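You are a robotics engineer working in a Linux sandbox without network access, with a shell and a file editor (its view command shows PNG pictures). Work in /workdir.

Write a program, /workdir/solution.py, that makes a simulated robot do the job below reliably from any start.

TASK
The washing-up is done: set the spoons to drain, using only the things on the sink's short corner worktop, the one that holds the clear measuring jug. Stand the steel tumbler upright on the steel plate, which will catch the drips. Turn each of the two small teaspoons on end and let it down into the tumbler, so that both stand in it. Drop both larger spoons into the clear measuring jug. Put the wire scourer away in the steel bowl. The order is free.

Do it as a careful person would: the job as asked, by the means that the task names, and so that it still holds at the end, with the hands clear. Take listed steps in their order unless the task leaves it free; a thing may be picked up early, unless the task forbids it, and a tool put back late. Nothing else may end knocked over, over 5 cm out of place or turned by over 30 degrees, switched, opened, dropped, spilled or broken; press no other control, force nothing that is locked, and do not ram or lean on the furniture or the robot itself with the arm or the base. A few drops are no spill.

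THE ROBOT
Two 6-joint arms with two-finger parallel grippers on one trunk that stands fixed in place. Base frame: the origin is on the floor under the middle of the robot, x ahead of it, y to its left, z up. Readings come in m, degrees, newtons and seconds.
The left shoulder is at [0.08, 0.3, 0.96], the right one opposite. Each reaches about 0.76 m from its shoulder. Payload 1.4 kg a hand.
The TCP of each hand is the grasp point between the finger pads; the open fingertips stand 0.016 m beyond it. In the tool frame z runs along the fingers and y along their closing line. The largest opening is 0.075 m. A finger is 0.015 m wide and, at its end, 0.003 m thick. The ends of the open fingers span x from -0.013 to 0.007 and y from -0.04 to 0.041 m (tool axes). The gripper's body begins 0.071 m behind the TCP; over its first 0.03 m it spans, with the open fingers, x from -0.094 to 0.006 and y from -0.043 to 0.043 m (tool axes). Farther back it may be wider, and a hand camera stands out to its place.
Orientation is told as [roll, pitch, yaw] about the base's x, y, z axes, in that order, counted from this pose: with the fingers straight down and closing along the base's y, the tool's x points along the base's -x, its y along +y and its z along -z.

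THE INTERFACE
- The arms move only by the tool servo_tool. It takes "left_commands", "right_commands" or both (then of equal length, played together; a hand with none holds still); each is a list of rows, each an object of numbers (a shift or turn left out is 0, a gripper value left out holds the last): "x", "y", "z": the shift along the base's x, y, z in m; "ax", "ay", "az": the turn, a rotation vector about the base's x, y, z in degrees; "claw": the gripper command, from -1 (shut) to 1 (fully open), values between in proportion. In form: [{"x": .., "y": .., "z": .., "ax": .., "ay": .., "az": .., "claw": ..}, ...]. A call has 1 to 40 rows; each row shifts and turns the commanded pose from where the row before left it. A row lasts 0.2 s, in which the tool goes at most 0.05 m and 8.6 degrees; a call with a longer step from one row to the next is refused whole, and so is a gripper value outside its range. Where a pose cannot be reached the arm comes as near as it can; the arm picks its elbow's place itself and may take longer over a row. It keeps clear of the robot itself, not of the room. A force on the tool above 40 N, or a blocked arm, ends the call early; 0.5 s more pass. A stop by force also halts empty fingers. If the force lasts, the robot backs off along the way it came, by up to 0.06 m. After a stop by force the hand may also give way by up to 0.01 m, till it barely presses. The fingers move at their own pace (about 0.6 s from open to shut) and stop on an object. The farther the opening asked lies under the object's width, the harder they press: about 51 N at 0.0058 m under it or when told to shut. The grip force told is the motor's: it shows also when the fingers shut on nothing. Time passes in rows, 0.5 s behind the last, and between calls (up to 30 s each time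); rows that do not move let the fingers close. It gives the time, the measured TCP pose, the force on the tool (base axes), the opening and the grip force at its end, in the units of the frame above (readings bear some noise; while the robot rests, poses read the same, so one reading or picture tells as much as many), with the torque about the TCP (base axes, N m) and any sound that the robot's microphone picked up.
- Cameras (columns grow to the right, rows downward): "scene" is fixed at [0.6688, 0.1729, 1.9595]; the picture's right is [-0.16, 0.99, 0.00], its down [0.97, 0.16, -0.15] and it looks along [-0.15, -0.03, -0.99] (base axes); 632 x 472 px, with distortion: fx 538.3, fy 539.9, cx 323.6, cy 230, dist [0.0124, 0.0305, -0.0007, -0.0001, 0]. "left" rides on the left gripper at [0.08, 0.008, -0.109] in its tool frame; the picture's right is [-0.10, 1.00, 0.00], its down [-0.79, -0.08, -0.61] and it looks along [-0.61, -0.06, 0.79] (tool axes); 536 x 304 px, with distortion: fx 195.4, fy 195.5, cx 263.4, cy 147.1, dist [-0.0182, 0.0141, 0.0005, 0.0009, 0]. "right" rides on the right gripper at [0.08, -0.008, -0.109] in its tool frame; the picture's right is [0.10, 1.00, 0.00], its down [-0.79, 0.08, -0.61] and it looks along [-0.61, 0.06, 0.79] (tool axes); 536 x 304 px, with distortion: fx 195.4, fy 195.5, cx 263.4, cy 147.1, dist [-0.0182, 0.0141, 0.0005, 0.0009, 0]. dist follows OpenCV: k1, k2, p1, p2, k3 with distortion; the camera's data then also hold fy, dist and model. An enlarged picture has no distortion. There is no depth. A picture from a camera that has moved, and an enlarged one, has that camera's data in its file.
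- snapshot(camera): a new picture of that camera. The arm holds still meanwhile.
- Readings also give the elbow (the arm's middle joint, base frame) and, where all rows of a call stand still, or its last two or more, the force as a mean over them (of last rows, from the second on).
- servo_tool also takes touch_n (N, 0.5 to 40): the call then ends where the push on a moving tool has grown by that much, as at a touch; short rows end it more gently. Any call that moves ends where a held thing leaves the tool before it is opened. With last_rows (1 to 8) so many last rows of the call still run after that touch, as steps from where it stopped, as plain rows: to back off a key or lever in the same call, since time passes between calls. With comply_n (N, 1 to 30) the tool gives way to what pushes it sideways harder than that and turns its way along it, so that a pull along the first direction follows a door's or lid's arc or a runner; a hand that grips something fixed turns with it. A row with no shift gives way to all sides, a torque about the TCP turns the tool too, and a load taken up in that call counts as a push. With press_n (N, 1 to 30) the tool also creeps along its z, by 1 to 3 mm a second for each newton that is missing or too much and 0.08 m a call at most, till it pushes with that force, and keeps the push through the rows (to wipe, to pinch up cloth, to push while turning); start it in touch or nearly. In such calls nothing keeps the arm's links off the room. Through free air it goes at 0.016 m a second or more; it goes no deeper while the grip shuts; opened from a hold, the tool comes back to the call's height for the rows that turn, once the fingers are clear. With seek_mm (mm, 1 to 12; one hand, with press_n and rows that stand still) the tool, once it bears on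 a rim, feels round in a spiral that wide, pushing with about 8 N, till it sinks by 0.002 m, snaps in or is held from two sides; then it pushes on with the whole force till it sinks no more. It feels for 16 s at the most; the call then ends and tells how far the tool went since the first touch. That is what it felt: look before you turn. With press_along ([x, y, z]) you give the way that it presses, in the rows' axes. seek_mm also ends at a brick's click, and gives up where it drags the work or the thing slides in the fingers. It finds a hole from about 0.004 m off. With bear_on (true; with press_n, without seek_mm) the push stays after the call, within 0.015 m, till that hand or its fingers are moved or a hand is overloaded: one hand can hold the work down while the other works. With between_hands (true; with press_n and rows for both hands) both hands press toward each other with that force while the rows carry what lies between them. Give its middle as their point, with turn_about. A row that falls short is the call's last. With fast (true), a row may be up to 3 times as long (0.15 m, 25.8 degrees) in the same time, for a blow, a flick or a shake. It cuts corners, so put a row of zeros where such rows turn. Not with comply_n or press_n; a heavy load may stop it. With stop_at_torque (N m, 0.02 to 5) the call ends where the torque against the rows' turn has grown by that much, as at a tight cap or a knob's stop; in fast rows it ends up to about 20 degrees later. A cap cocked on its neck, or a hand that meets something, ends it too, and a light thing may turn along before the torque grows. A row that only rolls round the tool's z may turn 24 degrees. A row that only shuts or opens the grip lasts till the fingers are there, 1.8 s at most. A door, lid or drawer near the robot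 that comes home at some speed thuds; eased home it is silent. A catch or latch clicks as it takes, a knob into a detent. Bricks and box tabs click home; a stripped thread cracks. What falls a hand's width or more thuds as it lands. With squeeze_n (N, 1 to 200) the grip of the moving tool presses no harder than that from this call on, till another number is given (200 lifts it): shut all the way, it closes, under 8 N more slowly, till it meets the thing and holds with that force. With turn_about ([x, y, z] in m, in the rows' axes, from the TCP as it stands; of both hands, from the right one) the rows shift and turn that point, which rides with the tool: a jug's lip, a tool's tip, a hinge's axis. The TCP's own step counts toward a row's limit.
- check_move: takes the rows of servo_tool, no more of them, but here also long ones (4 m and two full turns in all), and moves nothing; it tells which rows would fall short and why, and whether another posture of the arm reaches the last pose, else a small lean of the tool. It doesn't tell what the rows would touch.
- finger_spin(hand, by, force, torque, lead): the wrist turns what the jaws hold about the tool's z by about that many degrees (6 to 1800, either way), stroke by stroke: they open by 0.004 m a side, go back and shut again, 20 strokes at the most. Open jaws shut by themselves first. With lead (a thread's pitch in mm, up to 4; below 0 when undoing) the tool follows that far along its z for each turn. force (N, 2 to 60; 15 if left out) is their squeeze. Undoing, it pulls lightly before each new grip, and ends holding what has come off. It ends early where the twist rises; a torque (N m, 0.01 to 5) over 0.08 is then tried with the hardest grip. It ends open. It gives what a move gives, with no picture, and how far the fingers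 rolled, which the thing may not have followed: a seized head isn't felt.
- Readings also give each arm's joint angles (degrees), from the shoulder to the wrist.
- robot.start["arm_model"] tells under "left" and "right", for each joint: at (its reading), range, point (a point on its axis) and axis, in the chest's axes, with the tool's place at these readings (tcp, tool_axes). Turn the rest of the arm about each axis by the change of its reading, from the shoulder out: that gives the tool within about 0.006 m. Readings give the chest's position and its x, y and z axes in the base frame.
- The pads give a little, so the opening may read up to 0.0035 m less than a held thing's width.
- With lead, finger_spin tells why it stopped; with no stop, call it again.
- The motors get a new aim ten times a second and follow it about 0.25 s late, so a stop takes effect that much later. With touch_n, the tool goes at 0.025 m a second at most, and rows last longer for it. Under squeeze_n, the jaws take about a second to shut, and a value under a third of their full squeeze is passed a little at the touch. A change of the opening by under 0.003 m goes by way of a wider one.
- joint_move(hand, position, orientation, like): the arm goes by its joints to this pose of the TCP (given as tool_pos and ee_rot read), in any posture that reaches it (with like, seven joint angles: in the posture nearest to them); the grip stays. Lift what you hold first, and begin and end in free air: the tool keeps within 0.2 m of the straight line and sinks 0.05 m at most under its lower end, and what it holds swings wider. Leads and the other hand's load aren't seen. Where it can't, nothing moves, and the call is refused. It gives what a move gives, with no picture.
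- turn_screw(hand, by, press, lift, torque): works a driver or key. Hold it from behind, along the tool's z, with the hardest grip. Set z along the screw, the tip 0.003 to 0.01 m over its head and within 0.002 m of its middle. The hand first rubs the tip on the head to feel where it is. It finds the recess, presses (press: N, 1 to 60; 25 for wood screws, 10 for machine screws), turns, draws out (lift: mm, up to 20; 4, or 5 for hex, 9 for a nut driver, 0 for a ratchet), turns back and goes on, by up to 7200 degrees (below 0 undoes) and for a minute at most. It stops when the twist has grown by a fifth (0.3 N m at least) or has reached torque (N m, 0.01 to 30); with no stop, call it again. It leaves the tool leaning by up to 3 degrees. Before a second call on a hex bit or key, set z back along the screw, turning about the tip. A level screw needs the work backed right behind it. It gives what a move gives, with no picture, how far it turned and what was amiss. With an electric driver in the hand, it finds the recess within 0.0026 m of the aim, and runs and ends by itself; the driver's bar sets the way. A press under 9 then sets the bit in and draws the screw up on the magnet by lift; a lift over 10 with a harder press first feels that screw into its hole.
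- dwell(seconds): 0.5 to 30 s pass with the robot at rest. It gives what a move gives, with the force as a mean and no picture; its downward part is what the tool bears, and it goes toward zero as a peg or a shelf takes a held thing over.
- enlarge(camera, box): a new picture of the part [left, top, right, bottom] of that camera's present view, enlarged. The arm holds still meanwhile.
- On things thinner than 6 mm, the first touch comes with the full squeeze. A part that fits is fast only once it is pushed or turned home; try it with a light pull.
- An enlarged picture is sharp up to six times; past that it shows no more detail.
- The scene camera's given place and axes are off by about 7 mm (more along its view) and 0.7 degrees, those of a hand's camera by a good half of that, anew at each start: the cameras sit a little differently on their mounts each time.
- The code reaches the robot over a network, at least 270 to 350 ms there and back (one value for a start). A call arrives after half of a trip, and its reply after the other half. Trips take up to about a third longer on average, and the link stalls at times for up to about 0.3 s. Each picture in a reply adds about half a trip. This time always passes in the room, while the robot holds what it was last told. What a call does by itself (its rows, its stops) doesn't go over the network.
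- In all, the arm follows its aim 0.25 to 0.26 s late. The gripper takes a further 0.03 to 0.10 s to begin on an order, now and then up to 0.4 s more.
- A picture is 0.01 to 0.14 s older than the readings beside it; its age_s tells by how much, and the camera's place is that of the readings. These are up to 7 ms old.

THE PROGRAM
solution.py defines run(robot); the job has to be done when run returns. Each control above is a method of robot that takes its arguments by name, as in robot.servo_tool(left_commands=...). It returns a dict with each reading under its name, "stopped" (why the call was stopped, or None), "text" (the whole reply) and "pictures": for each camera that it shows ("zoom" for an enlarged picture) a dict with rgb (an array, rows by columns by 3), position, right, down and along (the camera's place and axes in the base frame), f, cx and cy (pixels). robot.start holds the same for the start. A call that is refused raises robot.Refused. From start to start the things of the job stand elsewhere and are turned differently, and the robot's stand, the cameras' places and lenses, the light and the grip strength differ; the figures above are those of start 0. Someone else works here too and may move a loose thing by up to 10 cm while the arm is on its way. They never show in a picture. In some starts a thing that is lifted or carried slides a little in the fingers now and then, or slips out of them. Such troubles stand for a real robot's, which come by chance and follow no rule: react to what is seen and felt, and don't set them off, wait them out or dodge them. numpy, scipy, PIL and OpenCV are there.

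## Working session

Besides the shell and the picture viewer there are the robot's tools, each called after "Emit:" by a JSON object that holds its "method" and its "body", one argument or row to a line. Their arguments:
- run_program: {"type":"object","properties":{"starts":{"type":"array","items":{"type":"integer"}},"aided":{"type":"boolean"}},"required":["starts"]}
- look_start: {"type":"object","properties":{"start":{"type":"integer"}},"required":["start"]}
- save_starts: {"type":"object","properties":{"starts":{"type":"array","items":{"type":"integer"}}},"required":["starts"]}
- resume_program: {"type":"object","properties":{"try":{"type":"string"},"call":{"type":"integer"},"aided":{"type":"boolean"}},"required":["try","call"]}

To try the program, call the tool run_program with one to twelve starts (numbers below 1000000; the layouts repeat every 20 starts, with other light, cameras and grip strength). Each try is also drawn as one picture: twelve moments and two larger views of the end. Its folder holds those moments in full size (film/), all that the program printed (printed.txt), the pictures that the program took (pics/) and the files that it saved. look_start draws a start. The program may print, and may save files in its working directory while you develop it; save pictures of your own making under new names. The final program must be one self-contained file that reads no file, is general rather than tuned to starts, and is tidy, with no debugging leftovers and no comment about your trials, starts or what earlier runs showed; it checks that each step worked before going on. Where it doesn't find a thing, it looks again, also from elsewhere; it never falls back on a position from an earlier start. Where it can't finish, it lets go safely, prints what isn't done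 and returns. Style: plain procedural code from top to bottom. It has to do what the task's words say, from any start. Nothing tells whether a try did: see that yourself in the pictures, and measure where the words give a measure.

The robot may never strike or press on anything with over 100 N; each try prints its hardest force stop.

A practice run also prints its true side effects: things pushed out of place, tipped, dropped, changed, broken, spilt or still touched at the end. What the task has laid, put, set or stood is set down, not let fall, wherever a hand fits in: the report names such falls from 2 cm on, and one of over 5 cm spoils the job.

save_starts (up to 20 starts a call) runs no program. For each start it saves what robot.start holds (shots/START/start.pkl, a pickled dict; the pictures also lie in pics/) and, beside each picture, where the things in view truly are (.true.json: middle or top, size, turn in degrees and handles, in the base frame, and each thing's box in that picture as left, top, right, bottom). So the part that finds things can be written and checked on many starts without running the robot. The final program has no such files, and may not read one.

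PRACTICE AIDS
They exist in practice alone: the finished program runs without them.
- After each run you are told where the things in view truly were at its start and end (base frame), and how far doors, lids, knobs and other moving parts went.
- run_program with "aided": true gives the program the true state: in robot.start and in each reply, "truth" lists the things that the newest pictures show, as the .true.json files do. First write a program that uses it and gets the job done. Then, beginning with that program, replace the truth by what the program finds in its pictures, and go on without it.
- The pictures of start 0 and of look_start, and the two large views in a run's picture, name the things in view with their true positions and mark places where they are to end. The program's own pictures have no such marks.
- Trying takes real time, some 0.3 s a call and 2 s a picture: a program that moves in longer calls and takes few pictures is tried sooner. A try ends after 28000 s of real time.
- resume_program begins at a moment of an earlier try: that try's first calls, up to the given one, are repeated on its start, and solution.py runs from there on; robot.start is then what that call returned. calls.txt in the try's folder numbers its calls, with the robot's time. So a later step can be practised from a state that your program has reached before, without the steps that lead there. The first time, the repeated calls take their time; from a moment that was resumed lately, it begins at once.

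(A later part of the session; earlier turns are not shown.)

```bash
cd /workdir && cat src/30_view.py
```

```text
# ---------------------------------------------------------------- top views

CELL = 0.001
CORNER = np.array([0.15, -0.25])
GRID = vector(CORNER[0] + CELL * np.arange(860)[:, None], CORNER[1] + CELL * np.arange(980), TOP)


def blur(image, sigma):
    return cv2.GaussianBlur(image.astype(np.float32), (0, 0), sigma)


def blur_where(image, mask, sigma):
    return blur(image * mask, sigma) / (blur(mask, sigma) + 1e-4)


def shrink(mask, cells):
    return cv2.erode(mask.astype(np.uint8), np.ones((2 * cells + 1,) * 2, np.uint8)) > 0


def rectify(picture, usable=None):
    """The picture's log brightness on the worktop's plane, and where it has any."""
    light = np.log(picture["rgb"].mean(2, dtype=np.float32) + 10)
    inside = np.zeros(light.shape, np.uint8)
    inside[2:-2, 2:-2] = 1 if usable is None else usable[2:-2, 2:-2]
    where = project(picture, GRID).astype(np.float32)
    return cv2.remap(light, where, None, cv2.INTER_CUBIC), cv2.remap(inside, where, None, cv2.INTER_NEAREST) > 0


def make_view(eye, light, seen):
    """A top view: brightness, its edges and thin bright lines (both up to 1 in length), and where they are known.

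    An edge points up the slope. A line is given by its normal, with the angle doubled.
    """
    smooth = blur_where(light, seen, 0.9)
    slope = np.dstack(np.gradient(smooth))
    (xx, xy), (_, yy) = np.gradient(slope[..., 0]), np.gradient(slope[..., 1])
    seen, bend = shrink(seen, 2), np.dstack([yy - xx, -2 * xy])
    return {"eye": np.array(eye), "light": light, "seen": seen,
            "edges": slope / (norm(slope)[..., None] + 0.06) * seen[..., None],
            "lines": bend / (norm(bend)[..., None] + 0.008) * seen[..., None]}


def join_views(overview, tiles):
    """One top view from enlarged pictures, each brought to the overview's exposure."""
    base, seen = rectify(overview)
    light = base.copy()
    for tile in tiles:
        part, inside = rectify(tile)
        inside &= seen
        part += blur_where(base - blur(part, 1.0), shrink(inside, 3), 14)
        light[inside] = part[inside]
    return make_view(overview["position"], light, seen)


def flatten(view, points):
    """The cells of the view at which points above the worktop show."""
    eye = view["eye"]
    spread = (eye[2] - TOP) / np.maximum(eye[2] - points[..., 2:], 1e-3)
    return (eye[:2] + (points[..., :2] - eye[:2]) * spread - CORNER) / CELL


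def raise_to(view, cells, height):
    """The points at this height that show at these cells."""
    eye = view["eye"]
    xy = eye[:2] + (CORNER + cells * CELL - eye[:2]) * (eye[2] - height) / (eye[2] - TOP)
    return vector(xy[..., 0], xy[..., 1], height)


def look_up(image, cells):
    return map_coordinates(image, np.moveaxis(cells, -1, 0), output=np.float32, order=1)


# ---------------------------------------------------------------- finding things

def outward(loop):
    """Outward normals of an anticlockwise loop."""
    along = unit(np.roll(loop, -1, -2) - np.roll(loop, 1, -2))
    return vector(along[..., 1], -along[..., 0])


def doubled(v):
    """Directions with their angles doubled, so that opposite ones become equal."""
    return np.stack([v[..., 0] ** 2 - v[..., 1] ** 2, 2 * v[..., 0] * v[..., 1]], -1)


def agreement(field, loop, directions):
    return sum(look_up(field[..., k], loop) * directions[..., k] for k in (0, 1))


def contrast(view, loop):
    """For each point of a loop of cells, how clearly the view gets darker outward (-1 to 1)."""
    return agreement(view["edges"], loop, -outward(loop))


def ring(centre, radius, count=72):
    return centre[..., None, :] + radius * level(np.linspace(0, 2 * np.pi, count, endpoint=False))


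def spoon_points(kind, share, side=0.0):
    """Points of a spoon in its own frame: x from its middle toward the bowl, z above the worktop."""
    return LENGTHS[kind] * vector(share - 0.5, side * np.interp(share, *SPOON_WIDTH), np.interp(share, *SPOON_HEIGHT))


def spoon_outline(kind, place):
    """The outline of a spoon lying at (x, y, yaw)."""
    share = np.r_[0, 0.012, np.linspace(0.03, 0.66, 22), np.linspace(0.69, 0.97, 14), 0.985, 1]
    loop = np.vstack([spoon_points(kind, share, -1), spoon_points(kind, share[::-1], 1)])
    return vector(place[..., 0], place[..., 1], TOP)[..., None, :] + loop @ back(about(2, place[..., 2]))


def spoon_score(view, kind, place):
    """How well a lying spoon matches. Off the dark worktop it may be darker than what is round it."""
    loop = flatten(view, spoon_outline(kind, place))
    match, seen = contrast(view, loop), look_up(view["seen"], loop)
    if "light ground" in view:
        match = np.where(look_up(view["light ground"], loop) > 0.5, 0.8 * np.abs(match), match)
    bowl = np.abs(np.arange(80) - 39.5) < 16
    parts = [match[..., part].sum(-1) / np.maximum(seen[..., part].sum(-1), 16) for part in (bowl, ~bowl)]
    return (np.mean(parts, 0) + np.min(parts, 0)) / 2


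def rim_of(view, kind, place, foot):
    """The cells of an upright vessel's rim; for the tumbler, of the gleam along its middle."""
    _, radius, height, _ = SHAPES[kind]
    return flatten(view, ring(vector(place[..., 0], place[..., 1], foot + height), radius - 0.001 * (kind == "tumbler"), 96))


def vessel_score(view, kind, place, foot=TOP):
    """How well the rim of an upright vessel at (x, y) matches; for the clear jug, also its foot."""
    rim = rim_of(view, kind, place, foot)
    match = agreement(view["lines"], rim, doubled(outward(rim))) if kind == "tumbler" else contrast(view, rim)
    total = (match if kind == "tumbler" else np.maximum(match, -0.5 * match)).sum(-1)
    count = look_up(view["seen"], rim).sum(-1)
    if kind == "jug":
        base = flatten(view, ring(vector(place[..., 0], place[..., 1], foot), SHAPES[kind][0]))
        middle = rim.mean(-2, keepdims=True)
        sticks_out = norm(base - middle) > norm(rim - middle).max(-1, keepdims=True) + 2
        total += (contrast(view, base) * sticks_out).sum(-1)
        count += (look_up(view["seen"], base) * sticks_out).sum(-1)
    return total / np.maximum(count, 45)


def climb(score, place, steps):
    """Searches round a place in finer and finer steps; gives the best place and its score."""
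    offsets = combinations(*[np.arange(-2, 3)] * len(steps)).T * steps
    for scale in (1, 0.5, 0.25):
        trials = place + offsets * scale
        values = score(trials)
        place = trials[np.argmax(values)]
    return place, float(values.max())


def cell_points(view, height):
    """For each cell, the point at this height that shows there."""
    return raise_to(view, (GRID[..., :2] - CORNER) / CELL, height)


def sweep(field, loop, directions):
    """The mean agreement of a field with directions along a loop round (0, 0), for the loop shifted to each cell."""
    cells = np.rint(loop).astype(int)
    reach = np.abs(cells).max()
    kernel = np.zeros((2 * reach + 1, 2 * reach + 1, 2), np.float32)
    np.add.at(kernel, tuple((cells + reach).T), directions / len(loop))
    return sum(cv2.filter2D(field[..., k], -1, kernel[..., k], borderType=cv2.BORDER_CONSTANT) for k in (0, 1))


def peaks(values, count, apart):
    """Indices of the highest values, each some cells from the others."""
    values, found = values.copy(), []
    for _ in range(count):
        i, j = np.unravel_index(np.argmax(values), values.shape)
        if values[i, j] <= 0:
            break
        found.append((i, j))
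        values[max(i - apart, 0):i + apart + 1, max(j - apart, 0):j + apart + 1] = 0
    return found


def covered(view, points, cells=4):
    """The cells on and near the convex shape that the points span."""
    mask = np.zeros(GRID.shape[:2], np.uint8)
    hull = cv2.convexHull(np.clip(flatten(view, points.reshape(-1, 3)), -3000, 3000)[:, ::-1].astype(np.int32))
    cv2.fillConvexPoly(mask, hull, 1)
    cv2.polylines(mask, [hull], True, 1, 2 * cells + 1)
    return mask > 0


def without(view, mask):
    keep = ~mask[..., None]
    return dict(view, edges=view["edges"] * keep, lines=view["lines"] * keep, seen=view["seen"] & ~mask)


def silhouette(view, thing):
    """The cells that a thing covers."""
    kind, at = thing["kind"], thing["at"]
    if kind in LENGTHS:
        outline = spoon_outline(kind, np.r_[at[:2], thing["yaw"]])
        return covered(view, outline[24:56], 3) | covered(view, np.vstack([outline[:24], outline[56:]]), 3)
    foot_radius, rim_radius, height, _ = SHAPES[kind]
    mask = covered(view, np.array([ring(at, foot_radius), ring(at + height * UP, rim_radius)]))
    if kind == "jug":
        for low, high in (((0.05, -0.014, 0.03), (0.103, 0.014, 0.135)), ((-0.073, -0.02, 0.12), (-0.04, 0.02, 0.145))):
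            mask |= covered(view, at + combinations(*zip(low, high)).T @ about(2, thing["yaw"]).T)
    return mask


def find_bounds(view):
    """The wall on the left, the worktop's front edge and the sink's rim on the right, each as a line."""
    bounds = {}
    for name, axis, sign, places, span in (("wall", 1, 1, (0.4, 0.71), (0.35, 0.9)),
                                           ("front", 0, -1, (0.17, 0.45), (-0.1, 0.45)),
                                           ("sink", 1, -1, (-0.24, 0.1), (0.45, 0.85))):
        place, slope = combinations(np.arange(*places, CELL), np.arange(-0.03, 0.031, 0.005))
        along = np.arange(*span, 0.005)
        across = place[:, None] + slope[:, None] * along
        cells = (vector(*((across, along) if axis == 0 else (along, across))) - CORNER) / CELL
        step = 6 * np.eye(2)[axis]
        rise = sign * (look_up(view["light"], cells + step) - look_up(view["light"], cells - step))
        values = (sign * look_up(view["edges"][..., axis], cells) * np.clip(rise, 0, 0.8)).mean(1)
        if name == "sink":
            values *= place > place[values > 0.6 * values.max()].max() - 0.015
        bounds[name] = (place[np.argmax(values)], slope[np.argmax(values)])
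    return bounds


def inside_by(bounds, name, points):
    """How far points lie on the worktop's side of one of its bounds."""
    place, slope = bounds[name]
    x, y = points[..., 0], points[..., 1]
    return place + slope * x - y if name == "wall" else x - place - slope * y if name == "front" else y - place - slope * x


def on_worktop(bounds, points, margin):
    return np.all([inside_by(bounds, name, points) > margin for name in bounds], axis=0)


def find_vessel(view, bounds, kind, foot=TOP, near=None, radius=0.0):
    """The best match for an upright vessel, anywhere or near a point."""
    rim = rim_of(view, kind, MIDDLE, foot)
    points = cell_points(view, foot + SHAPES[kind][2])
    allowed = on_worktop(bounds, points, SHAPES[kind][0] - 0.02)
    if near is not None:
        allowed &= norm(points[..., :2] - near[:2]) < radius
    values = sweep(view["lines"] if kind == "tumbler" else doubled(view["edges"]), rim - rim.mean(0), doubled(outward(rim)))
    best = {"kind": kind, "at": np.zeros(3), "yaw": 0.0, "score": 0.0}
    for index in peaks(values * allowed, 8, 3):
        place, score = climb(lambda p: vessel_score(view, kind, p, foot), points[index][:2], [0.0012, 0.0012])
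        if score > best["score"]:
            best.update(at=np.r_[place, foot], score=score)
    return best


def find_handle(view, jug):
    """The direction of the jug's handle, by its two sides and the spout opposite."""
    yaw = np.arange(0, 360, 2) * DEG
    reach, side = np.linspace(0.064, 0.098, 12), np.linspace(0.032, -0.032, 24)
    handle = np.vstack([vector(reach, -0.012, 0.125), vector(reach[::-1], 0.012, 0.125)])
    spout = vector(-0.072 + 0.68 * np.abs(side), side, SHAPES["jug"][2])
    values = 0
    for part in (handle, spout):
        match = contrast(view, flatten(view, jug["at"] + part @ back(about(2, yaw))))
        values = values + np.abs(match[:, 1:11].mean(1)) + np.abs(match[:, 13:23].mean(1))
    return yaw[np.argmax(values)]


def brightness(view, thing):
    """The mean brightness inside a vessel's rim."""
    _, rim_radius, height, _ = SHAPES[thing["kind"]]
    return view["light"][covered(view, ring(thing["at"] + height * UP, 0.9 * rim_radius), 0)].mean()


def find_bowl_and_jug(view, bounds):
    """Their rims look equally wide from above, but the bowl is the brighter."""
    first = find_vessel(view, bounds, "bowl")
    second = find_vessel(without(view, silhouette(view, first)), bounds, "jug")
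    bowl = max(first, second, key=lambda thing: brightness(view, thing))
    bowl = find_vessel(view, bounds, "bowl", near=bowl["at"], radius=0.05)
    view = without(view, silhouette(view, bowl))
    jug = find_vessel(view, bounds, "jug")
    jug["yaw"] = find_handle(view, jug)
    return bowl, jug


def find_scourer(view, bounds):
    """The scourer is a round patch in which strong edges run in all directions."""
    ex, ey = view["edges"][..., 0], view["edges"][..., 1]
    xx, yy, xy = blur(ex * ex, 3), blur(ey * ey, 3), blur(ex * ey, 3)
    wires = np.clip(((xx + yy) / 2 - np.sqrt((xx - yy) ** 2 / 4 + xy ** 2) - 0.05) / 0.11, 0, 1)
    distance = norm(vector(np.arange(-46, 47)[:, None], np.arange(-46, 47))) * CELL
    body, around = (distance > 0.012) & (distance < 0.035), (distance > 0.038) & (distance < 0.046)
    values = cv2.filter2D(wires, -1, (body / body.sum() - 0.7 * around / around.sum()).astype(np.float32))
    points = cell_points(view, TOP + 0.02)
    values *= on_worktop(bounds, points, -0.01)
    index = np.unravel_index(np.argmax(values), values.shape)
    return {"kind": "scourer", "at": np.r_[points[index][:2], TOP], "yaw": 0.0, "score": float(values[index])}


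def fit_spoon(view, kind, place):
    place, score = climb(lambda p: spoon_score(view, kind, p), place, [0.0015, 0.0015, 1.5 * DEG])
    return {"kind": kind, "at": np.r_[place[:2], TOP], "yaw": place[2], "score": score}


def find_spoons(view, bounds):
    """All spoons that lie flat: ovals are looked for first, then a handle on each."""
    edges = cv2.resize(view["edges"], None, fx=0.5, fy=0.5, interpolation=cv2.INTER_AREA)
    points, found = cell_points(view, TOP + 0.01)[::2, ::2], []
    allowed = on_worktop(bounds, points, -0.04)
    yaws = np.arange(0, 360, 2) * DEG
    for kind, length in LENGTHS.items():
        ovals = [ring(np.zeros(3), length / CELL / 2, 48)[:, :2] * [0.16, 0.103] @ about(2, yaw)[:2, :2].T
                 for yaw in np.arange(0, 180, 20) * DEG]
        for index in peaks(np.max([sweep(edges, oval, -outward(oval)) for oval in ovals], 0) * allowed, 14, 5):
            middles = points[index] - 0.84 * length * level(yaws) + 0.5 * length * level(yaws)
            places = vector(middles[:, 0], middles[:, 1], yaws)
            found.append(fit_spoon(view, kind, places[np.argmax(spoon_score(view, kind, places))]))
    spoons = []
    for spoon in sorted(found, key=lambda thing: -thing["score"]):
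        if spoon_score(view, spoon["kind"], np.r_[spoon["at"][:2], spoon["yaw"]]) > 0.3:
            spoons.append(spoon)
            view = dict(view, edges=view["edges"] * ~silhouette(view, spoon)[..., None])
    return spoons


def find_things(view, bounds):
    """The things that show in a top view. Each one found is blanked out for the next search."""
    plate = find_vessel(view, bounds, "plate")
    on_plate = silhouette(view, plate)
    bowl, jug = find_bowl_and_jug(without(view, on_plate), bounds)
    view = without(view, silhouette(view, jug))
    scourer = find_scourer(view, bounds)
    view = without(view, silhouette(view, bowl) | silhouette(view, scourer))
    tumbler = find_vessel(without(view, on_plate), bounds, "tumbler")
    view = without(view, silhouette(view, tumbler))
    view["light ground"] = on_plate | ~on_worktop(bounds, GRID, 0.0)
    return [plate, bowl, jug, scourer, tumbler] + find_spoons(view, bounds)
```

```bash
cd /workdir && cat src/40_sight.py src/60_job.py
```

```text
# ---------------------------------------------------------------- looking

def look_down(robot, points):
    """A sharp top view of the area round these points, from enlarged pictures of the scene camera."""
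    overview = robot.snapshot(camera="scene")["pictures"]["scene"]
    size, box = np.array(overview["rgb"].shape[1::-1]), np.array([240, 180])
    where = np.clip(project(overview, points.reshape(-1, 3)), 0, size)
    low, high = where.min(0), where.max(0)
    counts = np.maximum(np.ceil((high - low - 10) / (box - 10)), 1).astype(int)
    corners = [np.linspace(low[k], high[k] - box[k], counts[k]) if counts[k] > 1 else [(low[k] + high[k] - box[k]) / 2]
               for k in (0, 1)]
    tiles = []
    for corner in np.clip(combinations(*corners).T, 0, size - box).astype(int):
        if np.all((where >= corner) & (where <= corner + box), 1).mean() > 0.01:
            tiles.append(robot.enlarge(camera="scene", box=np.r_[corner, corner + box].tolist())["pictures"]["zoom"])
    return join_views(overview, tiles)


def speckle(light, seen):
    """The worktop's fine pattern at an even strength, and where it shows."""
    seen = shrink(seen & (np.abs(blur(light, 1.5) - blur(light, 5)) < 0.2) & (light < np.log(160)), 3)
    pattern = (blur(light, 1) - blur_where(light, seen, 4)) * seen
    return np.clip(pattern / np.sqrt(blur_where(pattern ** 2, seen, 8) + 1e-5), -2.5, 2.5), seen


def past_fingers(arm, picture):
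    """The part of a hand camera's picture that the gripper does not hide."""
    usable = np.ones(picture["rgb"].shape[:2], np.uint8)
    camera = posed(picture, *arm["mount"])
    half = arm["opening"] / 2
    parts = [combinations((-0.1, 0.012), (-0.06, 0.06), (-0.075, -0.06)).T]
    for side in (-1, 1):
        parts.append(np.array([[0.011, half - 0.003, 0.02], [0.011, half + 0.007, 0.02], [-0.06, half - 0.003, -0.015],
                               [0.011, half + 0.04, -0.055], [-0.1, half + 0.03, -0.05], [0.011, half - 0.003, -0.06],
                               [-0.1, half - 0.003, -0.04]]) * [1, side, 1])
    for part in parts:
        cv2.fillConvexPoly(usable, cv2.convexHull(project(camera, part).astype(np.int32)), 0)
    return usable


def match_patches(pattern, picture, usable, search, half):
    """Points where patches of the worktop seem to be in a picture, and where they are in the pattern."""
    patches, seen = speckle(*rectify(picture, usable))
    rays = GRID - picture["position"]
    sharp = norm(rays) ** 2 / -rays[..., 2] / picture["f"] < 0.0035
    cover = cv2.blur((seen & sharp & (pattern != 0)).astype(np.float32), (2 * half + 1,) * 2)
    wide, pairs = half + search, []
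    for i, j in 12 * np.argwhere(cover[wide:-wide - 1:12, wide:-wide - 1:12] > 0.55) + wide:
        fit = cv2.matchTemplate(pattern[i - wide:i + wide + 1, j - wide:j + wide + 1],
                                patches[i - half:i + half + 1, j - half:j + half + 1], cv2.TM_CCORR) / (2 * half + 1) ** 2
        _, best, _, (b, a) = cv2.minMaxLoc(fit)
        if best > 0.15 and 0 < min(a, b) and max(a, b) < 2 * search:
            before, after = np.array([fit[a - 1, b], fit[a, b - 1]]), np.array([fit[a + 1, b], fit[a, b + 1]])
            shift = np.array([a, b]) - search + 0.5 * (before - after) / (before + after - 2 * best - 1e-9)
            pairs.append([GRID[i, j], GRID[i, j] + np.r_[shift * CELL, 0]])
    return np.swapaxes(np.reshape(pairs, (-1, 2, 3)), 0, 1)


def locate_camera(pattern, picture, usable):
    """The picture with its camera's place corrected by the worktop's speckle, or None."""
    def shifted(x):
        return posed(picture, picture["position"] + x[:3], turn(x[3:]) @ camera_axes(picture))

    def misfit(x):
        return np.r_[(project(shifted(x), true[kept]) - pixels[kept]).ravel(), x * [5, 5, 5, 1.25, 1.25, 1.25]]

    change = np.zeros(6)
    for search, half in ((30, 18), (8, 16), (3, 14)):
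        seeming, true = match_patches(pattern, shifted(change), usable, search, half)
        if len(true) < 20:
            return None
        kept, pixels = np.ones(len(true), bool), project(shifted(change), seeming)
        if search > 10:
            kept = cv2.estimateAffine2D(seeming[:, :2] / CELL, true[:, :2] / CELL, ransacReprojThreshold=3)[1].ravel() > 0
        change = least_squares(misfit, change, loss="cauchy", x_scale=[0.01] * 3 + [0.05] * 3).x
        agreeing = np.sum(norm(project(shifted(change), true) - pixels) < 1.5)
        if agreeing < max(12, 0.3 * len(true)):
            return None
    return shifted(change) if agreeing >= 60 else None


def fit_errors(arm):
    """Fits the arm's errors to the poses in which its camera was located, most closely to the last one."""
    joints, positions, axes = (np.array(part) for part in zip(*arm["sightings"]))
    weights = np.r_[np.ones(len(joints) - 1), 4][:, None]

    def misfit(x):
        position, R = camera_at(dict(arm, errors=x * ERROR_SIZES), joints)
        return np.r_[(weights * np.c_[(position - positions) / 0.001, turn_of(R @ back(axes)) / 0.004]).ravel(), x]

    arm["errors"] = least_squares(misfit, arm["errors"] / ERROR_SIZES, loss="soft_l1", f_scale=3).x * ERROR_SIZES


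def look_from_hand(arm, pattern):
    """A top view from the hand's camera, which also refines the arm's errors. None if it can't be located."""
    picture = arm["robot"].snapshot(camera=arm["side"])["pictures"][arm["side"]]
    usable = past_fingers(arm, picture)
    for sag in [0] if arm["sightings"] else [4, 7, 1, -2, 10]:
        located = locate_camera(pattern, posed(picture, *camera_at(arm, arm["joints"] + sag * DEG * np.eye(6)[3])), usable)
        if located:
            arm["sightings"].append((arm["joints"], located["position"], camera_axes(located)))
            fit_errors(arm)
            return make_view(located["position"], *rectify(located, usable))
    return None


def measure_mount(arm):
    """Corrects the camera's place on the gripper by the open fingertips, seen against the light wall."""
    side, sides = arm["side"], np.array([-1, 1])
    tips = vector(0.006, sides * (arm["opening"] / 2 + 0.0015), 0.0155)
    middle = project(posed(arm["robot"].start["pictures"][side], *arm["mount"]), tips).mean(0)
    box = np.r_[middle - [88, 50], middle + [88, 50]].astype(int).tolist()
    picture = arm["robot"].enlarge(camera=side, box=box)["pictures"]["zoom"]
    light = blur(picture["rgb"].mean(2), 0.7)
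    _, parts = cv2.connectedComponents((light < 0.55 * np.median(light)).astype(np.uint8))
    pixels = []
    for half in np.array_split(np.arange(light.shape[1]), 2):
        rows, columns = np.nonzero(parts == np.argmax(np.r_[0, np.bincount(parts[-1, half])[1:]]))
        pixels.append([columns[rows <= rows.min() + 2].mean(), rows.min()])
    position, axes = arm["mount"]
    fit = least_squares(lambda x: (project(posed(picture, position + x, axes), tips) - pixels).ravel(), np.zeros(3))
    if norm(fit.x) > 0.02 or np.abs(fit.fun).max() > 3:
        return False
    arm["mount"] = (position + fit.x, axes)
    return True
# ---------------------------------------------------------------- the steps

WORKTOP = vector(np.arange(0.22, 0.92, 0.02)[:, None], np.arange(-0.18, 0.66, 0.02), TOP)
# Poses as heading, distance from the shoulder, height, pitch and roll.
PARKING = {"left": (-68, 0.22, 1.03, 75), "right": (-30, 0.22, 1.03, 75)}
FACING_WALL = {"left": [(-10, 0.5, 1.14, 0), (0, 0.5, 1.16, -5)], "right": [(35, 0.5, 1.14, 0), (25, 0.5, 1.16, -5)]}
OVERLOOKS = {"left": [(-25, 0.6, 1.06, 45, 90), (-10, 0.66, 1.08, 30, -90), (-10, 0.45, 1.0, 60, -40),
                      (-30, 0.42, 0.99, 75, 90), (-20, 0.36, 0.98, 45, 0), (-5, 0.36, 0.99, 85, 0)],
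             "right": [(25, 0.62, 1.07, 40, 90), (30, 0.55, 1.03, 55, 0), (35, 0.42, 0.99, 75, -60), (30, 0.45, 0.99, 70, 40)]}
TARGETS = {"scourer": "bowl", "tumbler": "plate", "spoon": "jug", "teaspoon": "tumbler"}
GRIPPED_WIDTHS = {"scourer": (0.03, 0.0742), "tumbler": (0.052, 0.072), "spoon": (0.001, 0.043), "teaspoon": (0.0006, 0.033)}


def parked(arm):
    return solve_joints(arm["side"], around_shoulder(arm, *PARKING[arm["side"]]))


def clear_the_view(arm):
    """Raises the hand from where it starts and draws it back from the worktop."""
    position, R = tool_pose(arm)
    follow(arm, through(arm["aim"], joints_for(arm, (position + 0.08 * UP, R)), parked(arm)), FAST)


def calibrate(arm, scene):
    """Measures the camera's mount and then the arm's errors, from poses above the worktop."""
    for place in FACING_WALL[arm["side"]]:
        travel(arm, scene, joints_for(arm, around_shoulder(arm, *place)))
        if measure_mount(arm):
            break
    for place in OVERLOOKS[arm["side"]]:
        goal = joints_for(arm, around_shoulder(arm, *place))
        if clearance(arm, scene, goal, hand_shape(arm, WIDEST)) > 0.025:
            travel(arm, scene, goal)
            look_from_hand(arm, scene["pattern"])
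    if len(arm["sightings"]) < 2:
        raise RuntimeError(f"the {arm['side']} hand's camera could not be located")


def survey(robot):
    view = look_down(robot, WORKTOP)
    bounds = find_bounds(view)
    things = [thing for thing in find_things(view, bounds) if thing["score"] > (0.45 if thing["kind"] in LENGTHS else 0.3)]
    return {"bounds": bounds, "things": things, "pattern": speckle(view["light"], view["seen"])[0], "view": view}


def take(hold, scene):
    """Grips the thing and lifts it."""
    arm, thing = hold["arm"], hold["thing"]
    travel(arm, scene, joints_for(arm, hold["above"]))
    view = look_from_hand(arm, scene["pattern"])
    trace("above", hold, view)
    if hold["opening"] < WIDEST:
        set_opening(arm, hold["opening"])
    position, R = hold["grasp"]
    for short, step, tolerance in ((0.05, STEADY, 0.004), (0.035, SLOW, (0.004, 0.001, 0.01)), (0.012, SLOW, (0.004, 0.0015, 0.01)), (0, SLOW, (0.004, 0.003, 0.0012))):
        slide_to(arm, (position - short * R[:, 2], R), step)
        settle(arm, (position - short * R[:, 2], R), tolerance)
        trace("approach", hold, (position - short * R[:, 2], R))
    set_opening(arm, 0)
    trace("closed", hold, hold["grasp"])
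    narrowest, widest = GRIPPED_WIDTHS[thing["kind"]]
    if not narrowest < arm["opening"] < widest:
        raise RuntimeError(f"the fingers did not close on the {thing['kind']}")
    hold["load"] = load_in_hand(thing, tool_pose(arm))
    position, R = tool_pose(arm)
    slide_to(arm, (position + 0.035 * UP - 0.012 * level(reach_heading(arm, position)), R), SLOW)
    trace("lifted", hold, None)


def withdraw(arm, scene):
    """Draws the open fingers back along themselves, and upward."""
    position, R = tool_pose(arm)
    behind, rise = combinations((0.06, 0.04, 0.02, 0), (0.01, 0.03, 0.06))
    ends = position - behind[:, None] * R[:, 2] + rise[:, None] * UP
    costs = np.abs(behind - 0.06) * 50 + rise * 10 + np.where(spare_range(joints_for(arm, (ends, R[None]))) < -3 * DEG, 9, 0)
    slide_to(arm, (ends[np.argmin(costs)], R), 1.5 * SLOW)


def put(hold, scene):
    """Carries the load to its target, or to a free place, lowers it and lets go."""
    arm, target = hold["arm"], hold["target"]
    (positions, R), cost = plan_release(hold, scene, target) if target else plan_laying(hold, scene)
    if cost == np.inf:
        raise RuntimeError("the load can't be put down as it is held")
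    travel(arm, scene, joints_for(arm, (positions[0], R[0])), hold["load"], STEADY)
    settle(arm, (positions[0], R[0]), 0.003)
    trace("entry", hold, (positions[0], R[0]))
    for index in np.unique(np.rint(np.array([0.35, 0.8, 1]) * (len(R) - 1))).astype(int):
        slide_to(arm, (positions[index], R[index]), SLOW)
        trace("lower", hold, (positions[index], R[index]))
    settle(arm, (positions[-1], R[-1]), 0.002, 2)
    trace("down", hold, (positions[-1], R[-1]))
    hold["released"] = tool_pose(arm)
    set_opening(arm, letting_go(hold))
    trace("open", hold, None)
    withdraw(arm, scene)
    set_opening(arm, WIDEST)
```

```bash
cd /workdir && cat src/50_plan.py
```

```text
# ---------------------------------------------------------------- keeping clear

TRUNK = ((-0.2, -0.36, 0.0), (0.1, 0.36, 0.98))
NO_LOAD = np.zeros((0, 3))


def hand_shape(arm, opening, load=NO_LOAD):
    """Balls (x, y, z, radius) in the tool's frame for the gripper and its load; thin parts have no radius."""
    z = np.arange(0.016, -0.056, -0.005)
    edge = np.interp(z, [-0.05, -0.04, -0.02, 0.016], [-0.108, -0.09, -0.055, -0.013])
    outer = opening / 2 + np.interp(z, [-0.055, -0.005, 0.016], [0.033, 0.007, 0.003])
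    finger = np.vstack([vector(x, y, z, 0) for x, y in ((0.007, opening / 2), (0.007, outer), (edge, opening / 2),
                                                        (edge / 2, outer))])
    body = combinations((-0.083, -0.06, -0.035, -0.01), (-0.028, 0, 0.028), (-0.082,), (0.02,)).T
    rest = [[-0.044, 0, -0.125, 0.04], [-0.044, 0, -0.166, 0.06], [0.02, 0, -0.118, 0.012], [0.05, 0, -0.118, 0.012],
            np.r_[arm["mount"][0] + [0.006, 0, -0.009], 0.022]]
    return np.vstack([finger, finger * [1, -1, 1, 1], body, rest, np.c_[load, np.zeros(len(load))]])


def box_distance(points, low, high):
    return norm(np.maximum(np.maximum(low - points, points - high), 0))


def distance_from(thing, points, thin=False):
    """How far points are from a thing. Points marked as thin may be inside a vessel."""
    kind, local = thing["kind"], (points - thing["at"]) @ about(2, thing["yaw"])
    if kind in LENGTHS:
        local = local / LENGTHS[kind]
        return LENGTHS[kind] * np.minimum(box_distance(local, (-0.5, -0.034, 0), (0.2, 0.034, 0.1)),
                                          box_distance(local, (0.2, -0.103, 0), (0.5, 0.103, 0.1)))
    foot, rim, height, _ = SHAPES[kind]
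    if thing.get("lying"):
        return box_distance(local, (-height / 2, -rim, 0), (height / 2, rim, 2 * rim))
    waist = 0.058 if kind == "bowl" else 0.6 * foot + 0.4 * rim
    beside = norm(local[..., :2]) - np.interp(local[..., 2], [0, 0.4 * height, height], [foot, waist, rim])
    above = np.maximum(local[..., 2] - height, 0)
    distance = np.hypot(np.where(thin, beside, np.maximum(beside, 0)), above)
    if kind == "jug":
        distance = np.minimum(distance, box_distance(local, (0.056, -0.014, 0.03), (0.103, 0.014, 0.137)))
        distance = np.minimum(distance, box_distance(local, (-0.073, -0.015, 0.125), (-0.058, 0.015, 0.145)))
    if thing.get("spoons") and thin is False:
        distance = np.minimum(distance, np.hypot(np.maximum(beside - 0.02, 0), np.maximum(above - 0.035, 0)))
    return distance


def clearance(arm, scene, q, shape, target=None, landing=False):
    """The least gap between the arm and the room. When landing, the thin parts may reach the worktop."""
    position, R = pose_at(arm, q)
    elbow, knuckle, _ = links(arm["side"], q)
    points = np.concatenate([position[..., None, :] + shape[:, :3] @ back(R), np.stack([elbow, knuckle], -2)], -2)
    radii = np.r_[shape[:, 3], 0.055, 0.05]
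    (x, y, z), sensed = np.moveaxis(points, -1, 0), radii + (0.016 if landing else 0.04)
    gaps = np.where(landing & (radii == 0), 1.0, z - TOP)
    gaps = np.minimum(gaps, np.minimum(inside_by(scene["bounds"], "wall", points), box_distance(points, *TRUNK)))
    for thing in scene["things"]:
        reach, height = (0.11, 0.18) if thing["kind"] in ("jug", "tumbler") else (0.11, 0.05)
        near = ((x - thing["at"][0]) ** 2 + (y - thing["at"][1]) ** 2 < (reach + sensed) ** 2) & (z < TOP + height + sensed)
        if near.any():
            thin = np.broadcast_to(radii == 0, near.shape)[near] if thing is target or thing["kind"] == "plate" else False
            gaps[near] = np.minimum(gaps[near], distance_from(thing, points[near], thin))
    return (gaps - radii).min(-1)


def apart_from(scene, thing):
    return dict(scene, things=[other for other in scene["things"] if other is not thing])


def crowding(room, least, ample):
    """A cost that is 0 with ample room, 1 with the least, and infinite with less."""
    return np.where(room < least, np.inf, np.clip((ample - room) / (ample - least), 0, 1) ** 2)


def choose(arm, scene, poses, costs, shape, target=None, least=np.inf):
    """Index and cost of the best of many short moves, given as poses by step and by move."""
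    q = joints_for(arm, poses)
    costs = costs + 1.5 * crowding(spare_range(q).min(0), 0, 8 * DEG)
    order, best = np.argsort(costs)[:np.sum(costs < least)], None
    for first in range(0, len(order), 30):
        some = order[first:first + 30]
        if costs[some[0]] >= least:
            break
        gaps = clearance(arm, scene, q[:, some], shape, target, landing=True).min(0)
        totals = costs[some] + 5 * crowding(gaps, 0.003, 0.016)
        if totals.min() < least:
            best, least = some[np.argmin(totals)], totals.min()
    return (0, np.inf) if best is None else (best, least)


def travel(arm, scene, goal, load=NO_LOAD, step=FAST):
    """Goes to joint angles through free air, rising on the way as far as needed. A load stays over the worktop."""
    shape, start = hand_shape(arm, arm["opening"], load), arm["joints"]
    best, least = None, np.inf
    for first, last in sorted(itertools.product((0, 5, 10, 18, 30), repeat=2), key=sum):
        cost = 0.01 * (first + last)
        if cost >= least:
            break
        raised = [np.clip(q + rise * DEG * np.array([0, -1, 0, 1, 0, 0]), *JOINT_RANGES)
                  for q, rise in ((start, first), (goal, last))]
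        path = through(start, *raised, goal)
        gaps = clearance(arm, scene, path, shape)
        positions = pose_at(arm, path)[0]
        lengths = np.r_[0, norm(np.diff(positions, axis=0))]
        cost += 60 * np.sum(lengths * crowding(gaps, min(0.002, gaps[0] - 0.002), 0.04).clip(0, 1e6))
        if len(load):
            cost += 20 * np.sum(lengths * ~on_worktop(scene["bounds"], positions, 0.0))
        if cost < least:
            best, least = path, cost
    if least > 100:
        raise RuntimeError("there is no free way")
    follow(arm, best, step)


# ---------------------------------------------------------------- choosing grasps and releases

# Where a spoon may be gripped, as a share of its length, and which end then goes down (1 for the bowl).
SPOON_GRIPS = [(0.22, 1), (0.28, 1), (0.35, 1), (0.42, 1), (0.5, 1), (0.58, 1), (0.42, -1), (0.5, -1), (0.84, -1)]


def reach_heading(arm, point):
    return bearing(point - SHOULDERS[arm["side"]])


def body_points(thing):
    """Points on a thing where it is. The first is the middle of its foot or the end of its handle."""
    kind = thing["kind"]
    if kind in LENGTHS:
        share = np.r_[0, np.linspace(0.03, 0.97, 22), 1]
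        local = np.vstack([spoon_points(kind, share, -1), spoon_points(kind, share, 1)])
    else:
        foot, rim, height, _ = SHAPES[kind]
        rings = ((0, 0.015), (0.5, 0.026), (1, 0.015)) if kind == "scourer" else ((0, foot), (0.5, foot), (1, rim))
        local = np.vstack([np.zeros(3)] + [ring(share * height * UP, radius, 12) for share, radius in rings])
        if thing.get("lying"):
            local = (local - height / 2 * UP) @ about(1, np.pi / 2).T + (foot + rim) / 2 * UP
    return thing["at"] + local @ about(2, thing["yaw"]).T


def make_hold(arm, scene, thing, poses, costs, opening, pitch, end=-1):
    """The best of some grasps that hold a thing in the same way, or None.

    The thing's lower end is toward the tool's x, and it stands upright when the tool has the given pitch.
    """
    above = (poses[0] - 0.07 * poses[1][..., 2], poses[1])
    index, cost = choose(arm, apart_from(scene, thing), straight(above, poses, 4), costs, hand_shape(arm, opening))
    if cost == np.inf:
        return None
    hold = {"arm": arm, "thing": thing, "cost": cost, "opening": opening, "pitch": pitch, "end": end,
            "above": (above[0][index], above[1][index]), "grasp": (poses[0][index], poses[1][index])}
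    return dict(hold, load=load_in_hand(thing, hold["grasp"]))


def load_in_hand(thing, pose):
    """The thing's points in the tool's frame, once the fingers have centred it."""
    load = (body_points(thing) - pose[0]) @ pose[1]
    if thing["kind"] in LENGTHS:
        load[:, 1] -= np.tile(load[:, 1].reshape(2, -1).mean(0), 2)
    else:
        load[:, 1] -= load[1:, 1].mean()
    return load


def spoon_holds(arm, scene, spoon):
    """Pinches from above, with the fingers tilted along the spoon and, for more reach, across it."""
    kind, holds = spoon["kind"], []
    across = np.array([0, 5, -5, 10, -10, 20, -20, 30, -30, 40, -40]) * DEG
    for (share, end), tilt in itertools.product(SPOON_GRIPS, np.arange(-40, 21, 10) * DEG):
        if share == 0.5 and end == -1 and tilt > 0:
            continue
        pinch = spoon["at"] + about(2, spoon["yaw"]) @ spoon_points(kind, share)
        opening = 2 * LENGTHS[kind] * np.interp(share, *SPOON_WIDTH) + 0.02
        R = turn(across[:, None] * level(spoon["yaw"])) @ attitude(spoon["yaw"] + (end > 0) * np.pi, np.pi / 2 + tilt)
        tip = np.array([-0.003 - 0.01 * np.clip(tilt / (20 * DEG), -1, 1), 0, 0.016])
        corners = combinations((-0.013, 0.007), (-opening / 2 - 0.003, opening / 2 + 0.003), (0.016,)).T - tip
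        lowest = (corners @ back(R))[..., 2].min(-1)
        bite = np.minimum((pinch[2] - spoon["at"][2] - 0.0005 + lowest) / -R[:, 2, 2], 0.009)
        positions = pinch + bite[:, None] * R[..., 2] - R @ tip
        costs = 2 * crowding(bite, 0.003, 0.008) + np.abs(across) / (12 * DEG) + (tilt / (30 * DEG)) ** 2 + (share > 0.7) * 0.5
        holds.append(make_hold(arm, scene, spoon, (positions, R), costs, opening, tilt, end))
    return holds


def round_holds(arm, scene, thing):
    """Grasps across a round thing: the scourer from any side, the tumbler from the side or, lying, from above."""
    holds, swing = [], np.arange(-90, 91, 10) * DEG
    if thing.get("lying"):
        across = np.arange(-40, 41, 10) * DEG
        for tilt, along in itertools.product(np.arange(-40, 31, 10) * DEG, (0.01, 0.025)):
            R = turn(across[:, None] * level(thing["yaw"])) @ attitude(thing["yaw"], np.pi / 2 + tilt)
            positions = thing["at"] + along * level(thing["yaw"]) + 0.03 * UP + 0 * R[..., 2]
            holds.append(make_hold(arm, scene, thing, (positions, R), np.abs(across) / (30 * DEG), WIDEST, tilt))
        return holds
    if thing["kind"] == "tumbler":
        choices = itertools.product(np.arange(10, 46, 5) * DEG, (0.055, 0.065, 0.075))
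    else:
        choices = itertools.product(np.arange(50, 91, 10) * DEG, (0.021,))
    for pitch, height in choices:
        R = attitude(reach_heading(arm, thing["at"]) + swing, pitch)
        positions = thing["at"] + height * UP + (0.004 * R[..., 2] if thing["kind"] == "tumbler" else R @ [0.004, 0, 0])
        holds.append(make_hold(arm, scene, thing, (positions, R), (swing / (40 * DEG)) ** 2, WIDEST, pitch))
    return holds


def lower_end(hold):
    return hold["load"][len(hold["load"]) // 2 - 1 if hold["end"] > 0 else 0] * [1, 0, 1]


def plan_release(hold, scene, target, least=np.inf):
    """Poses that lower the load into or onto its target, and their cost."""
    arm, kind = hold["arm"], hold["thing"]["kind"]
    _, _, height, floor = SHAPES[target["kind"]]
    swings = np.array([0, 15, -15, 35, -35]) * DEG
    if kind == "tumbler":
        swing, lean, upright, short, fall = combinations(swings, [0], [1], np.arange(0, 0.041, 0.01), [0])
        costs = (short / 0.035) ** 2 + crowding(0.8 + short - norm(target["at"] - SHOULDERS[arm["side"]]), -1, 0.1) * 100
    elif kind == "scourer":
        swing, lean, upright, short, fall = combinations(swings, np.arange(-60, 21, 5) * DEG, [1], [0, 0.008, 0.016, 0.024],
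                                                         [0.003, 0.008, 0.014, 0.02, 0.028])
        costs = (lean / (40 * DEG)) ** 2 + (short / 0.02) ** 2 + (fall / 0.012) ** 2
    else:
        room = SHAPES[target["kind"]][0] - 0.012
        swing, lean, upright, short, fall = combinations(swings, np.arange(-12, 31, 6) * DEG, [1, 0.3],
                                                         room * np.array([0, 0.35, 0.7, 1]), [0.006, 0.013, 0.02, 0.03])
        costs = (lean / (20 * DEG) - 0.6) ** 2 + (fall / (0.012 if kind == "teaspoon" else 0.02)) ** 2 + 0.2 * (1 - upright)
    heading = reach_heading(arm, target["at"]) + swing
    share = np.linspace(0, 1, 7)[:, None]
    R = attitude(heading, hold["pitch"] + lean * (upright + (1 - upright) * share))
    drift = short * (share + (1 - share) * (1 if kind == "tumbler" else 0.3))
    positions = target["at"] - drift[..., None] * level(heading)
    positions -= R @ (hold["load"][1:].mean(0) if kind == "scourer" else lower_end(hold))
    positions[..., 2] = (target["at"][2] + (1 - share) * (height + (0.055 if target.get("spoons") else 0.025)) + share * (floor + fall)
                         - (R[..., 2, :] @ hold["load"].T).min(-1))
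    shape = hand_shape(arm, letting_go(hold), hold["load"])
    index, cost = choose(arm, scene, (positions, R), costs + (swing / (30 * DEG)) ** 2, shape, target, least)
    return (positions[:, index], R[:, index]), cost


def letting_go(hold):
    """The opening that frees the load."""
    return hold["opening"] + (0.012 if hold["thing"]["kind"] in LENGTHS and hold["end"] < 0 else 0)


def plan_laying(hold, scene):
    """Poses that lay the load down as it lay, on free worktop within easy reach, and their cost."""
    arm, thing = hold["arm"], hold["thing"]
    heading, distance, yaw = combinations(np.arange(-60, 61, 8) * DEG, [0.3, 0.34, 0.38], np.arange(-150, 151, 30) * DEG)
    places = SHOULDERS[arm["side"]] + distance[:, None] * level(heading)
    places[:, 2] = TOP + 0.002
    R = about(2, yaw) @ hold["grasp"][1]
    positions = places + about(2, yaw) @ (hold["grasp"][0] - thing["at"])
    points = positions[:, None] + hold["load"] @ back(R)
    room = np.min([distance_from(other, points) for other in scene["things"]]
                  + [inside_by(scene["bounds"], name, points) for name in scene["bounds"]], (0, 2))
    costs = 3 * crowding(room, 0.01, 0.08) + 2 * norm(places - thing["at"]) + 0.1 * np.abs(yaw)
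    if thing.get("lying"):
        costs += 3 - 3 * np.cos(thing["yaw"] + yaw - heading)
    poses = straight((positions + 0.04 * UP, R), (positions, R), 3)
    index, cost = choose(arm, scene, poses, costs, hand_shape(arm, hold["opening"], hold["load"]))
    return (poses[0][:, index], poses[1][:, index]), cost


def plan_step(arms, scene, thing, target):
    """The best hold for bringing a thing to its target, or else for laying it where it is easier to take."""
    holds = []
    for arm in arms:
        found = (spoon_holds if thing["kind"] in LENGTHS else round_holds)(arm, scene, thing)
        holds += [dict(hold, cost=hold["cost"] + (arm["side"] == "right")) for hold in found if hold]
    scene, best, least = apart_from(scene, thing), None, np.inf
    for hold in sorted(holds, key=lambda hold: hold["cost"]):
        if hold["cost"] < least and not (thing["kind"] in LENGTHS and abs(sideways(hold)) > 0.2):
            cost = hold["cost"] + plan_release(hold, scene, target, min(least, 15) - hold["cost"])[1]
            if cost < least:
                best, least = dict(hold, target=target, total=cost), cost
        if hold["cost"] + 9 < least and norm(thing["at"] - SHOULDERS[hold["arm"]["side"]]) > 0.45:
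            cost = hold["cost"] + 9 + plan_laying(hold, scene)[1]
            if cost < least:
                best, least = dict(hold, target=None, total=cost), cost
    return best


def sideways(hold):
    """The slope of the line along which the fingers close."""
    return hold["grasp"][1][2, 1]
```

```bash
cd /workdir && cat dev/build.py dev/wrap.py dev/e5.py dev/show.py dev/mkdata.py dev/data.py dev/t_ves.py; ls; ls dev dev/data; ls runs 2>/dev/null | head
```

```text
import sys,glob
parts=[open(f).read().strip('\n') for f in sorted(glob.glob('/workdir/src/*.py'))]
for f in sys.argv[1:]: parts.append(open(f'/workdir/dev/{f}.py').read())
open('/workdir/solution.py','w').write('\n\n\n'.join(parts)+'\n')
import pickle,traceback,time as _time
np.set_printoptions(precision=4,suppress=True,linewidth=170)
LOG=[]
OUT=[None]
def say(*a):
    print(*a,file=OUT[0],flush=True)
class Proxy:
    def __init__(s,robot):
        s.robot=robot;s.start=robot.start;s.Refused=robot.Refused;s.last=robot.start;s.n=0;s.known={};s.busy=None;s.truth=robot.start.get('truth')
    def __getattr__(s,name):
        def call(**kw):
            r=getattr(s.robot,name)(**kw);s.n+=1
            if 'clock' in r: s.last=r
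            if r.get('truth'):
                s.truth=r['truth']
                for u in s.truth:
                    k=u['name'].split()[-1]
                    if 'centre' in u and (k in SHAPES or k in LENGTHS):
                        c=np.array(u['centre']);old=s.known.setdefault(k,[])
                        hand=min(norm(np.array(s.last[a+'_tool_pos'])-c) for a in('left','right'))
                        if not any(norm(c-o)<0.012 for o in old):
                            if len(old)>=(2 if k in LENGTHS else 1) and (hand>0.1 or k!=s.busy): say('MOVED',k,mm(c),'tilt',u['tilt'],'from',mm(min(old,key=lambda o:norm(c-o))),'hand',round(hand,3),'n',s.n,'t',s.last['clock'])
                            old.append(c)
            if r.get('stopped'): say('STOP',s.n,r['stopped'],'|',r['text'][:300])
            elif name=='servo_tool' and (r.get('sound') or 'thud' in r['text']): say('TEXT',s.n,r.get('sound'),r['text'][-200:])
            LOG.append((name,kw,r))
            return r
        return call
def wrapped(body):
    def go(robot):
        OUT[0]=open('out.txt','w');P=Proxy(robot);LOG.append(('start',{},robot.start))
        try: body(P)
        except Exception: say(traceback.format_exc());print(traceback.format_exc()[-600:])
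        pickle.dump(LOG,open('log.pkl','wb'))
    return go
def mm(v): return np.round(np.asarray(v)*1000,1)
def dg(v): return np.round(np.asarray(v)/DEG,2)
def tr(robot,kind):
    return [(mm(u['centre']),u['yaw'],u['tilt']) for u in robot.truth if 'centre' in u and u['name'].split()[-1]==kind]
def trace(tag,hold,x):
    arm=hold['arm'];robot=arm['robot'];p,R=tool_pose(arm);kind=hold['thing']['kind'];s=''
    robot.busy=kind
    if tag=='above':
        robot.snapshot(camera='scene')
        s=f"seen {x is not None} "
        if x is not None and kind in LENGTHS:
            t=hold['thing'];f=fit_spoon(x,kind,np.r_[t['at'][:2],t['yaw']]);s+=f"{f['score']:.2f} {mm(f['at']-t['at'])} {dg(f['yaw']-t['yaw'])}"
    elif x is not None: s=f"err {mm(p-x[0])} {dg(turn_of(R@x[1].T))}"
    if tag in('closed','lifted','entry','down','open'):
        if tag in ('entry','down'): robot.snapshot(camera=arm['side'])
        c=np.clip(project(robot.start['pictures']['scene'],p),[60,45],[572,427])
        if tag in('closed','entry'):
            robot.snapshot(camera='scene');LOG[-1]=(tag,)+LOG[-1][1:]
            if robot.truth:
                c=[u for u in robot.truth if 'centre' in u and u['name'].split()[-1]==kind]
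                if c:
                    u=min(c,key=lambda u:norm(np.array(u['centre'])-p));s+=f" truth-in-hand {mm((np.array(u['centre'])-p)@R)} tilt {u['tilt']} yaw {u['yaw']} z {u['foot_top_z']}"
    say(' ',tag,s,'w',round(arm['opening'],4),'F',robot.last[arm['side']+'_ft_force'],'n',robot.n,'t',robot.last['clock'])
def body(robot):
    arms=[make_arm(robot,'left'),make_arm(robot,'right')]
    for a in arms: clear_the_view(a)
    scene=survey(robot);say([(t['kind'],mm(t['at'][:2]),round(t['score'],2)) for t in scene['things']])
    calibrate(arms[0],scene);say('errors',len(arms[0]['sightings']),dg(arms[0]['errors'][:7]),mm(arms[0]['errors'][7:10]),mm(arms[0]['errors'][13:16]))
    get=lambda k:[t for t in scene['things'] if t['kind']==k]
    for kind,tk in TARGETS.items():
        for t in get(kind):
            tg=get(tk)[0];t0=_time.time();h=plan_step(arms if kind=='scourer' else arms[:1],scene,t,tg)
            if h is None: say(kind,'no plan');continue
            arm=h['arm']
            if not arm['sightings']:
                travel(arms[0],scene,parked(arms[0]));calibrate(arm,scene);h=plan_step([arm],scene,t,tg)
            say(kind,arm['side'],f"cost {h['cost']:.1f}/{h['total']:.1f} beta {h['pitch']/DEG:.0f} end {h['end']} lever {norm(lower_end(h)):.3f}",h['target'] is None,'%.1fs'%(_time.time()-t0))
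            try:
                take(h,scene);put(h,apart_from(scene,t))
                if kind=='tumbler':
                    p,R=h['released'];t['at']=p+R@lower_end(h)
                else: scene=apart_from(scene,t);tg['spoons']=kind in LENGTHS
            except RuntimeError as e:
                say('FAIL',e);set_opening(arm,h['opening']);withdraw(arm,scene);set_opening(arm,WIDEST)
            if arm is arms[1]: travel(arm,scene,parked(arm))
    travel(arms[0],scene,parked(arms[0]))
    look_down(robot,WORKTOP)
run=wrapped(body)
import sys,pickle;sys.path.insert(0,'/workdir/dev')
from mont import mont
import numpy as np
L=pickle.load(open(sys.argv[1]+'/log.pkl','rb'))
sel=sys.argv[2].split(',');ims=[];lab=[]
for i,(n,kw,r) in enumerate(L):
    if r.get('pictures') and n!='start' and (n in sel or str(i) in sel or (n=='snapshot' and kw['camera'] in sel)):
        ims.append(np.uint8(255*(list(r['pictures'].values())[0]['rgb'][...,::-1]/255.)**0.7));lab.append(f'{i} {n}')
mont(ims,'/workdir/view/a.png',int(sys.argv[3]),int(sys.argv[4]),lab);print(lab)
import sys,pickle,glob,os
for f in sorted(glob.glob('src/[13]*.py')): exec(open(f).read())
for f in sorted(glob.glob('runs/*/log.pkl')):
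    name=f.split('/')[1]
    if name<'005' or glob.glob(f'dev/data/{name}_*'): continue
    L=pickle.load(open(f,'rb'))
    if len(L[0])==2: L=[('enlarge' if t=='tile' else 'x',{'camera':'scene'},r) for t,r in L]
    for i,(n,kw,r) in enumerate(L):
        if n!='start' and 'scene' in (r.get('pictures') or {}):
            t=[]
            for m,k,s in L[i+1:]:
                if m!='enlarge' or k['camera']!='scene': break
                t.append(s['pictures']['zoom'])
            if len(t)>=4:
                v=join_views(r['pictures']['scene'],t)
                pickle.dump(dict(eye=v['eye'],light=v['light'].astype(np.float16),seen=np.packbits(rectify(r['pictures']['scene'])[1]),truth=r.get('truth')),open(f'dev/data/{name}_{i:03d}.pkl','wb'))
import sys,pickle,glob,os,time; sys.path.insert(0,'/workdir/dev')
for f in sorted(glob.glob('/workdir/src/*.py')): exec(open(f).read())
from mont import mont
np.set_printoptions(precision=3,suppress=True,linewidth=170)
def load(f):
    d=pickle.load(open(f,'rb'));l=d['light'].astype(np.float32)
    return make_view(d['eye'],l,np.unpackbits(d['seen'])[:l.size].reshape(l.shape)>0),d['truth']
def truth_things(tr):
    th=[]
    for u in tr or []:
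        k=u['name'].split()[-1]
        if 'centre' in u and (k in SHAPES or k in LENGTHS):
            p=np.array(u['centre'][:2])-(0.0155*level(u['yaw']*DEG)[:2] if k=='jug' else 0)
            th.append(dict(kind=k,at=np.r_[p,u['foot_top_z'][0]],yaw=u['yaw']*DEG,tilt=u['tilt'],score=1))
    return th
def crop(view,p,h=80,s=2):
    c=flatten(view,p).astype(int);im=np.pad(view['light'],200,mode='edge')[c[0]+200-h:c[0]+200+h,c[1]+200-h:c[1]+200+h]
    return cv2.resize(np.uint8(np.clip((im-3.0)/2.6,0,1)*255),None,fx=s,fy=s,interpolation=cv2.INTER_CUBIC)
exec(open('dev/data.py').read())
for f in sorted(glob.glob('dev/data/*')):
    v,tr=load(f);th=truth_things(tr);b=find_bounds(v);o=f[9:-4];t0=time.time()
    for k in ('plate','bowl','jug','tumbler'):
        t=[t for t in th if t['kind']==k][0];foot=max(t['at'][2],TOP)
        a=find_vessel(v,b,k,foot,t['at'],0.035)
        g=find_vessel(without(v,silhouette(v,a)),b,k,foot)
        other=min(th,key=lambda u:norm(u['at'][:2]-g['at'][:2]))['kind']
        e=(a['at']-t['at'])[:2]*1000
        if k=='plate': off=e
        o+=f" | {k[:3]} {a['score']:.2f} {e[0]-off[0]:3.0f},{e[1]-off[1]:3.0f} x {g['score']:.2f} {other[:3]}"
        if k in('bowl','jug'): o+=f" b{brightness(v,a):.2f}"
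    print(o,'%.1f'%(time.time()-t0))
dev
pics
runs
shots
solution.py
src
start0
view
dev:
build.py
cal.pkl
data
data.py
e1.py
e2.py
e3.py
e4.py
e5.py
kin.py
kin2.py
loc.py
mkdata.py
mont.py
mv.py
mv2.py
show.py
t_cal.py
t_det.py
t_fit.py
t_match.py
t_mos.py
t_plan.py
t_shape.py
t_sp.py
t_ves.py
wrap.py

dev/data:
005_start20_004.pkl
005_start23_004.pkl
005_start27_004.pkl
005_start33_004.pkl
006_start40_004.pkl
007_start41_004.pkl
007_start42_004.pkl
008_start1_003.pkl
008_start1_154.pkl
009_start0_003.pkl
009_start0_186.pkl
009_start2_003.pkl
009_start2_145.pkl
009_start3_003.pkl
009_start3_134.pkl
009_start4_003.pkl
009_start4_152.pkl
009_start5_003.pkl
009_start5_167.pkl
009_start6_003.pkl
009_start6_189.pkl
009_start7_003.pkl
009_start7_161.pkl
009_start8_003.pkl
009_start8_172.pkl
002_start13
003_start0
004_start0
005_start20
005_start23
005_start27
005_start33
006_start40
007_start41
007_start42
```

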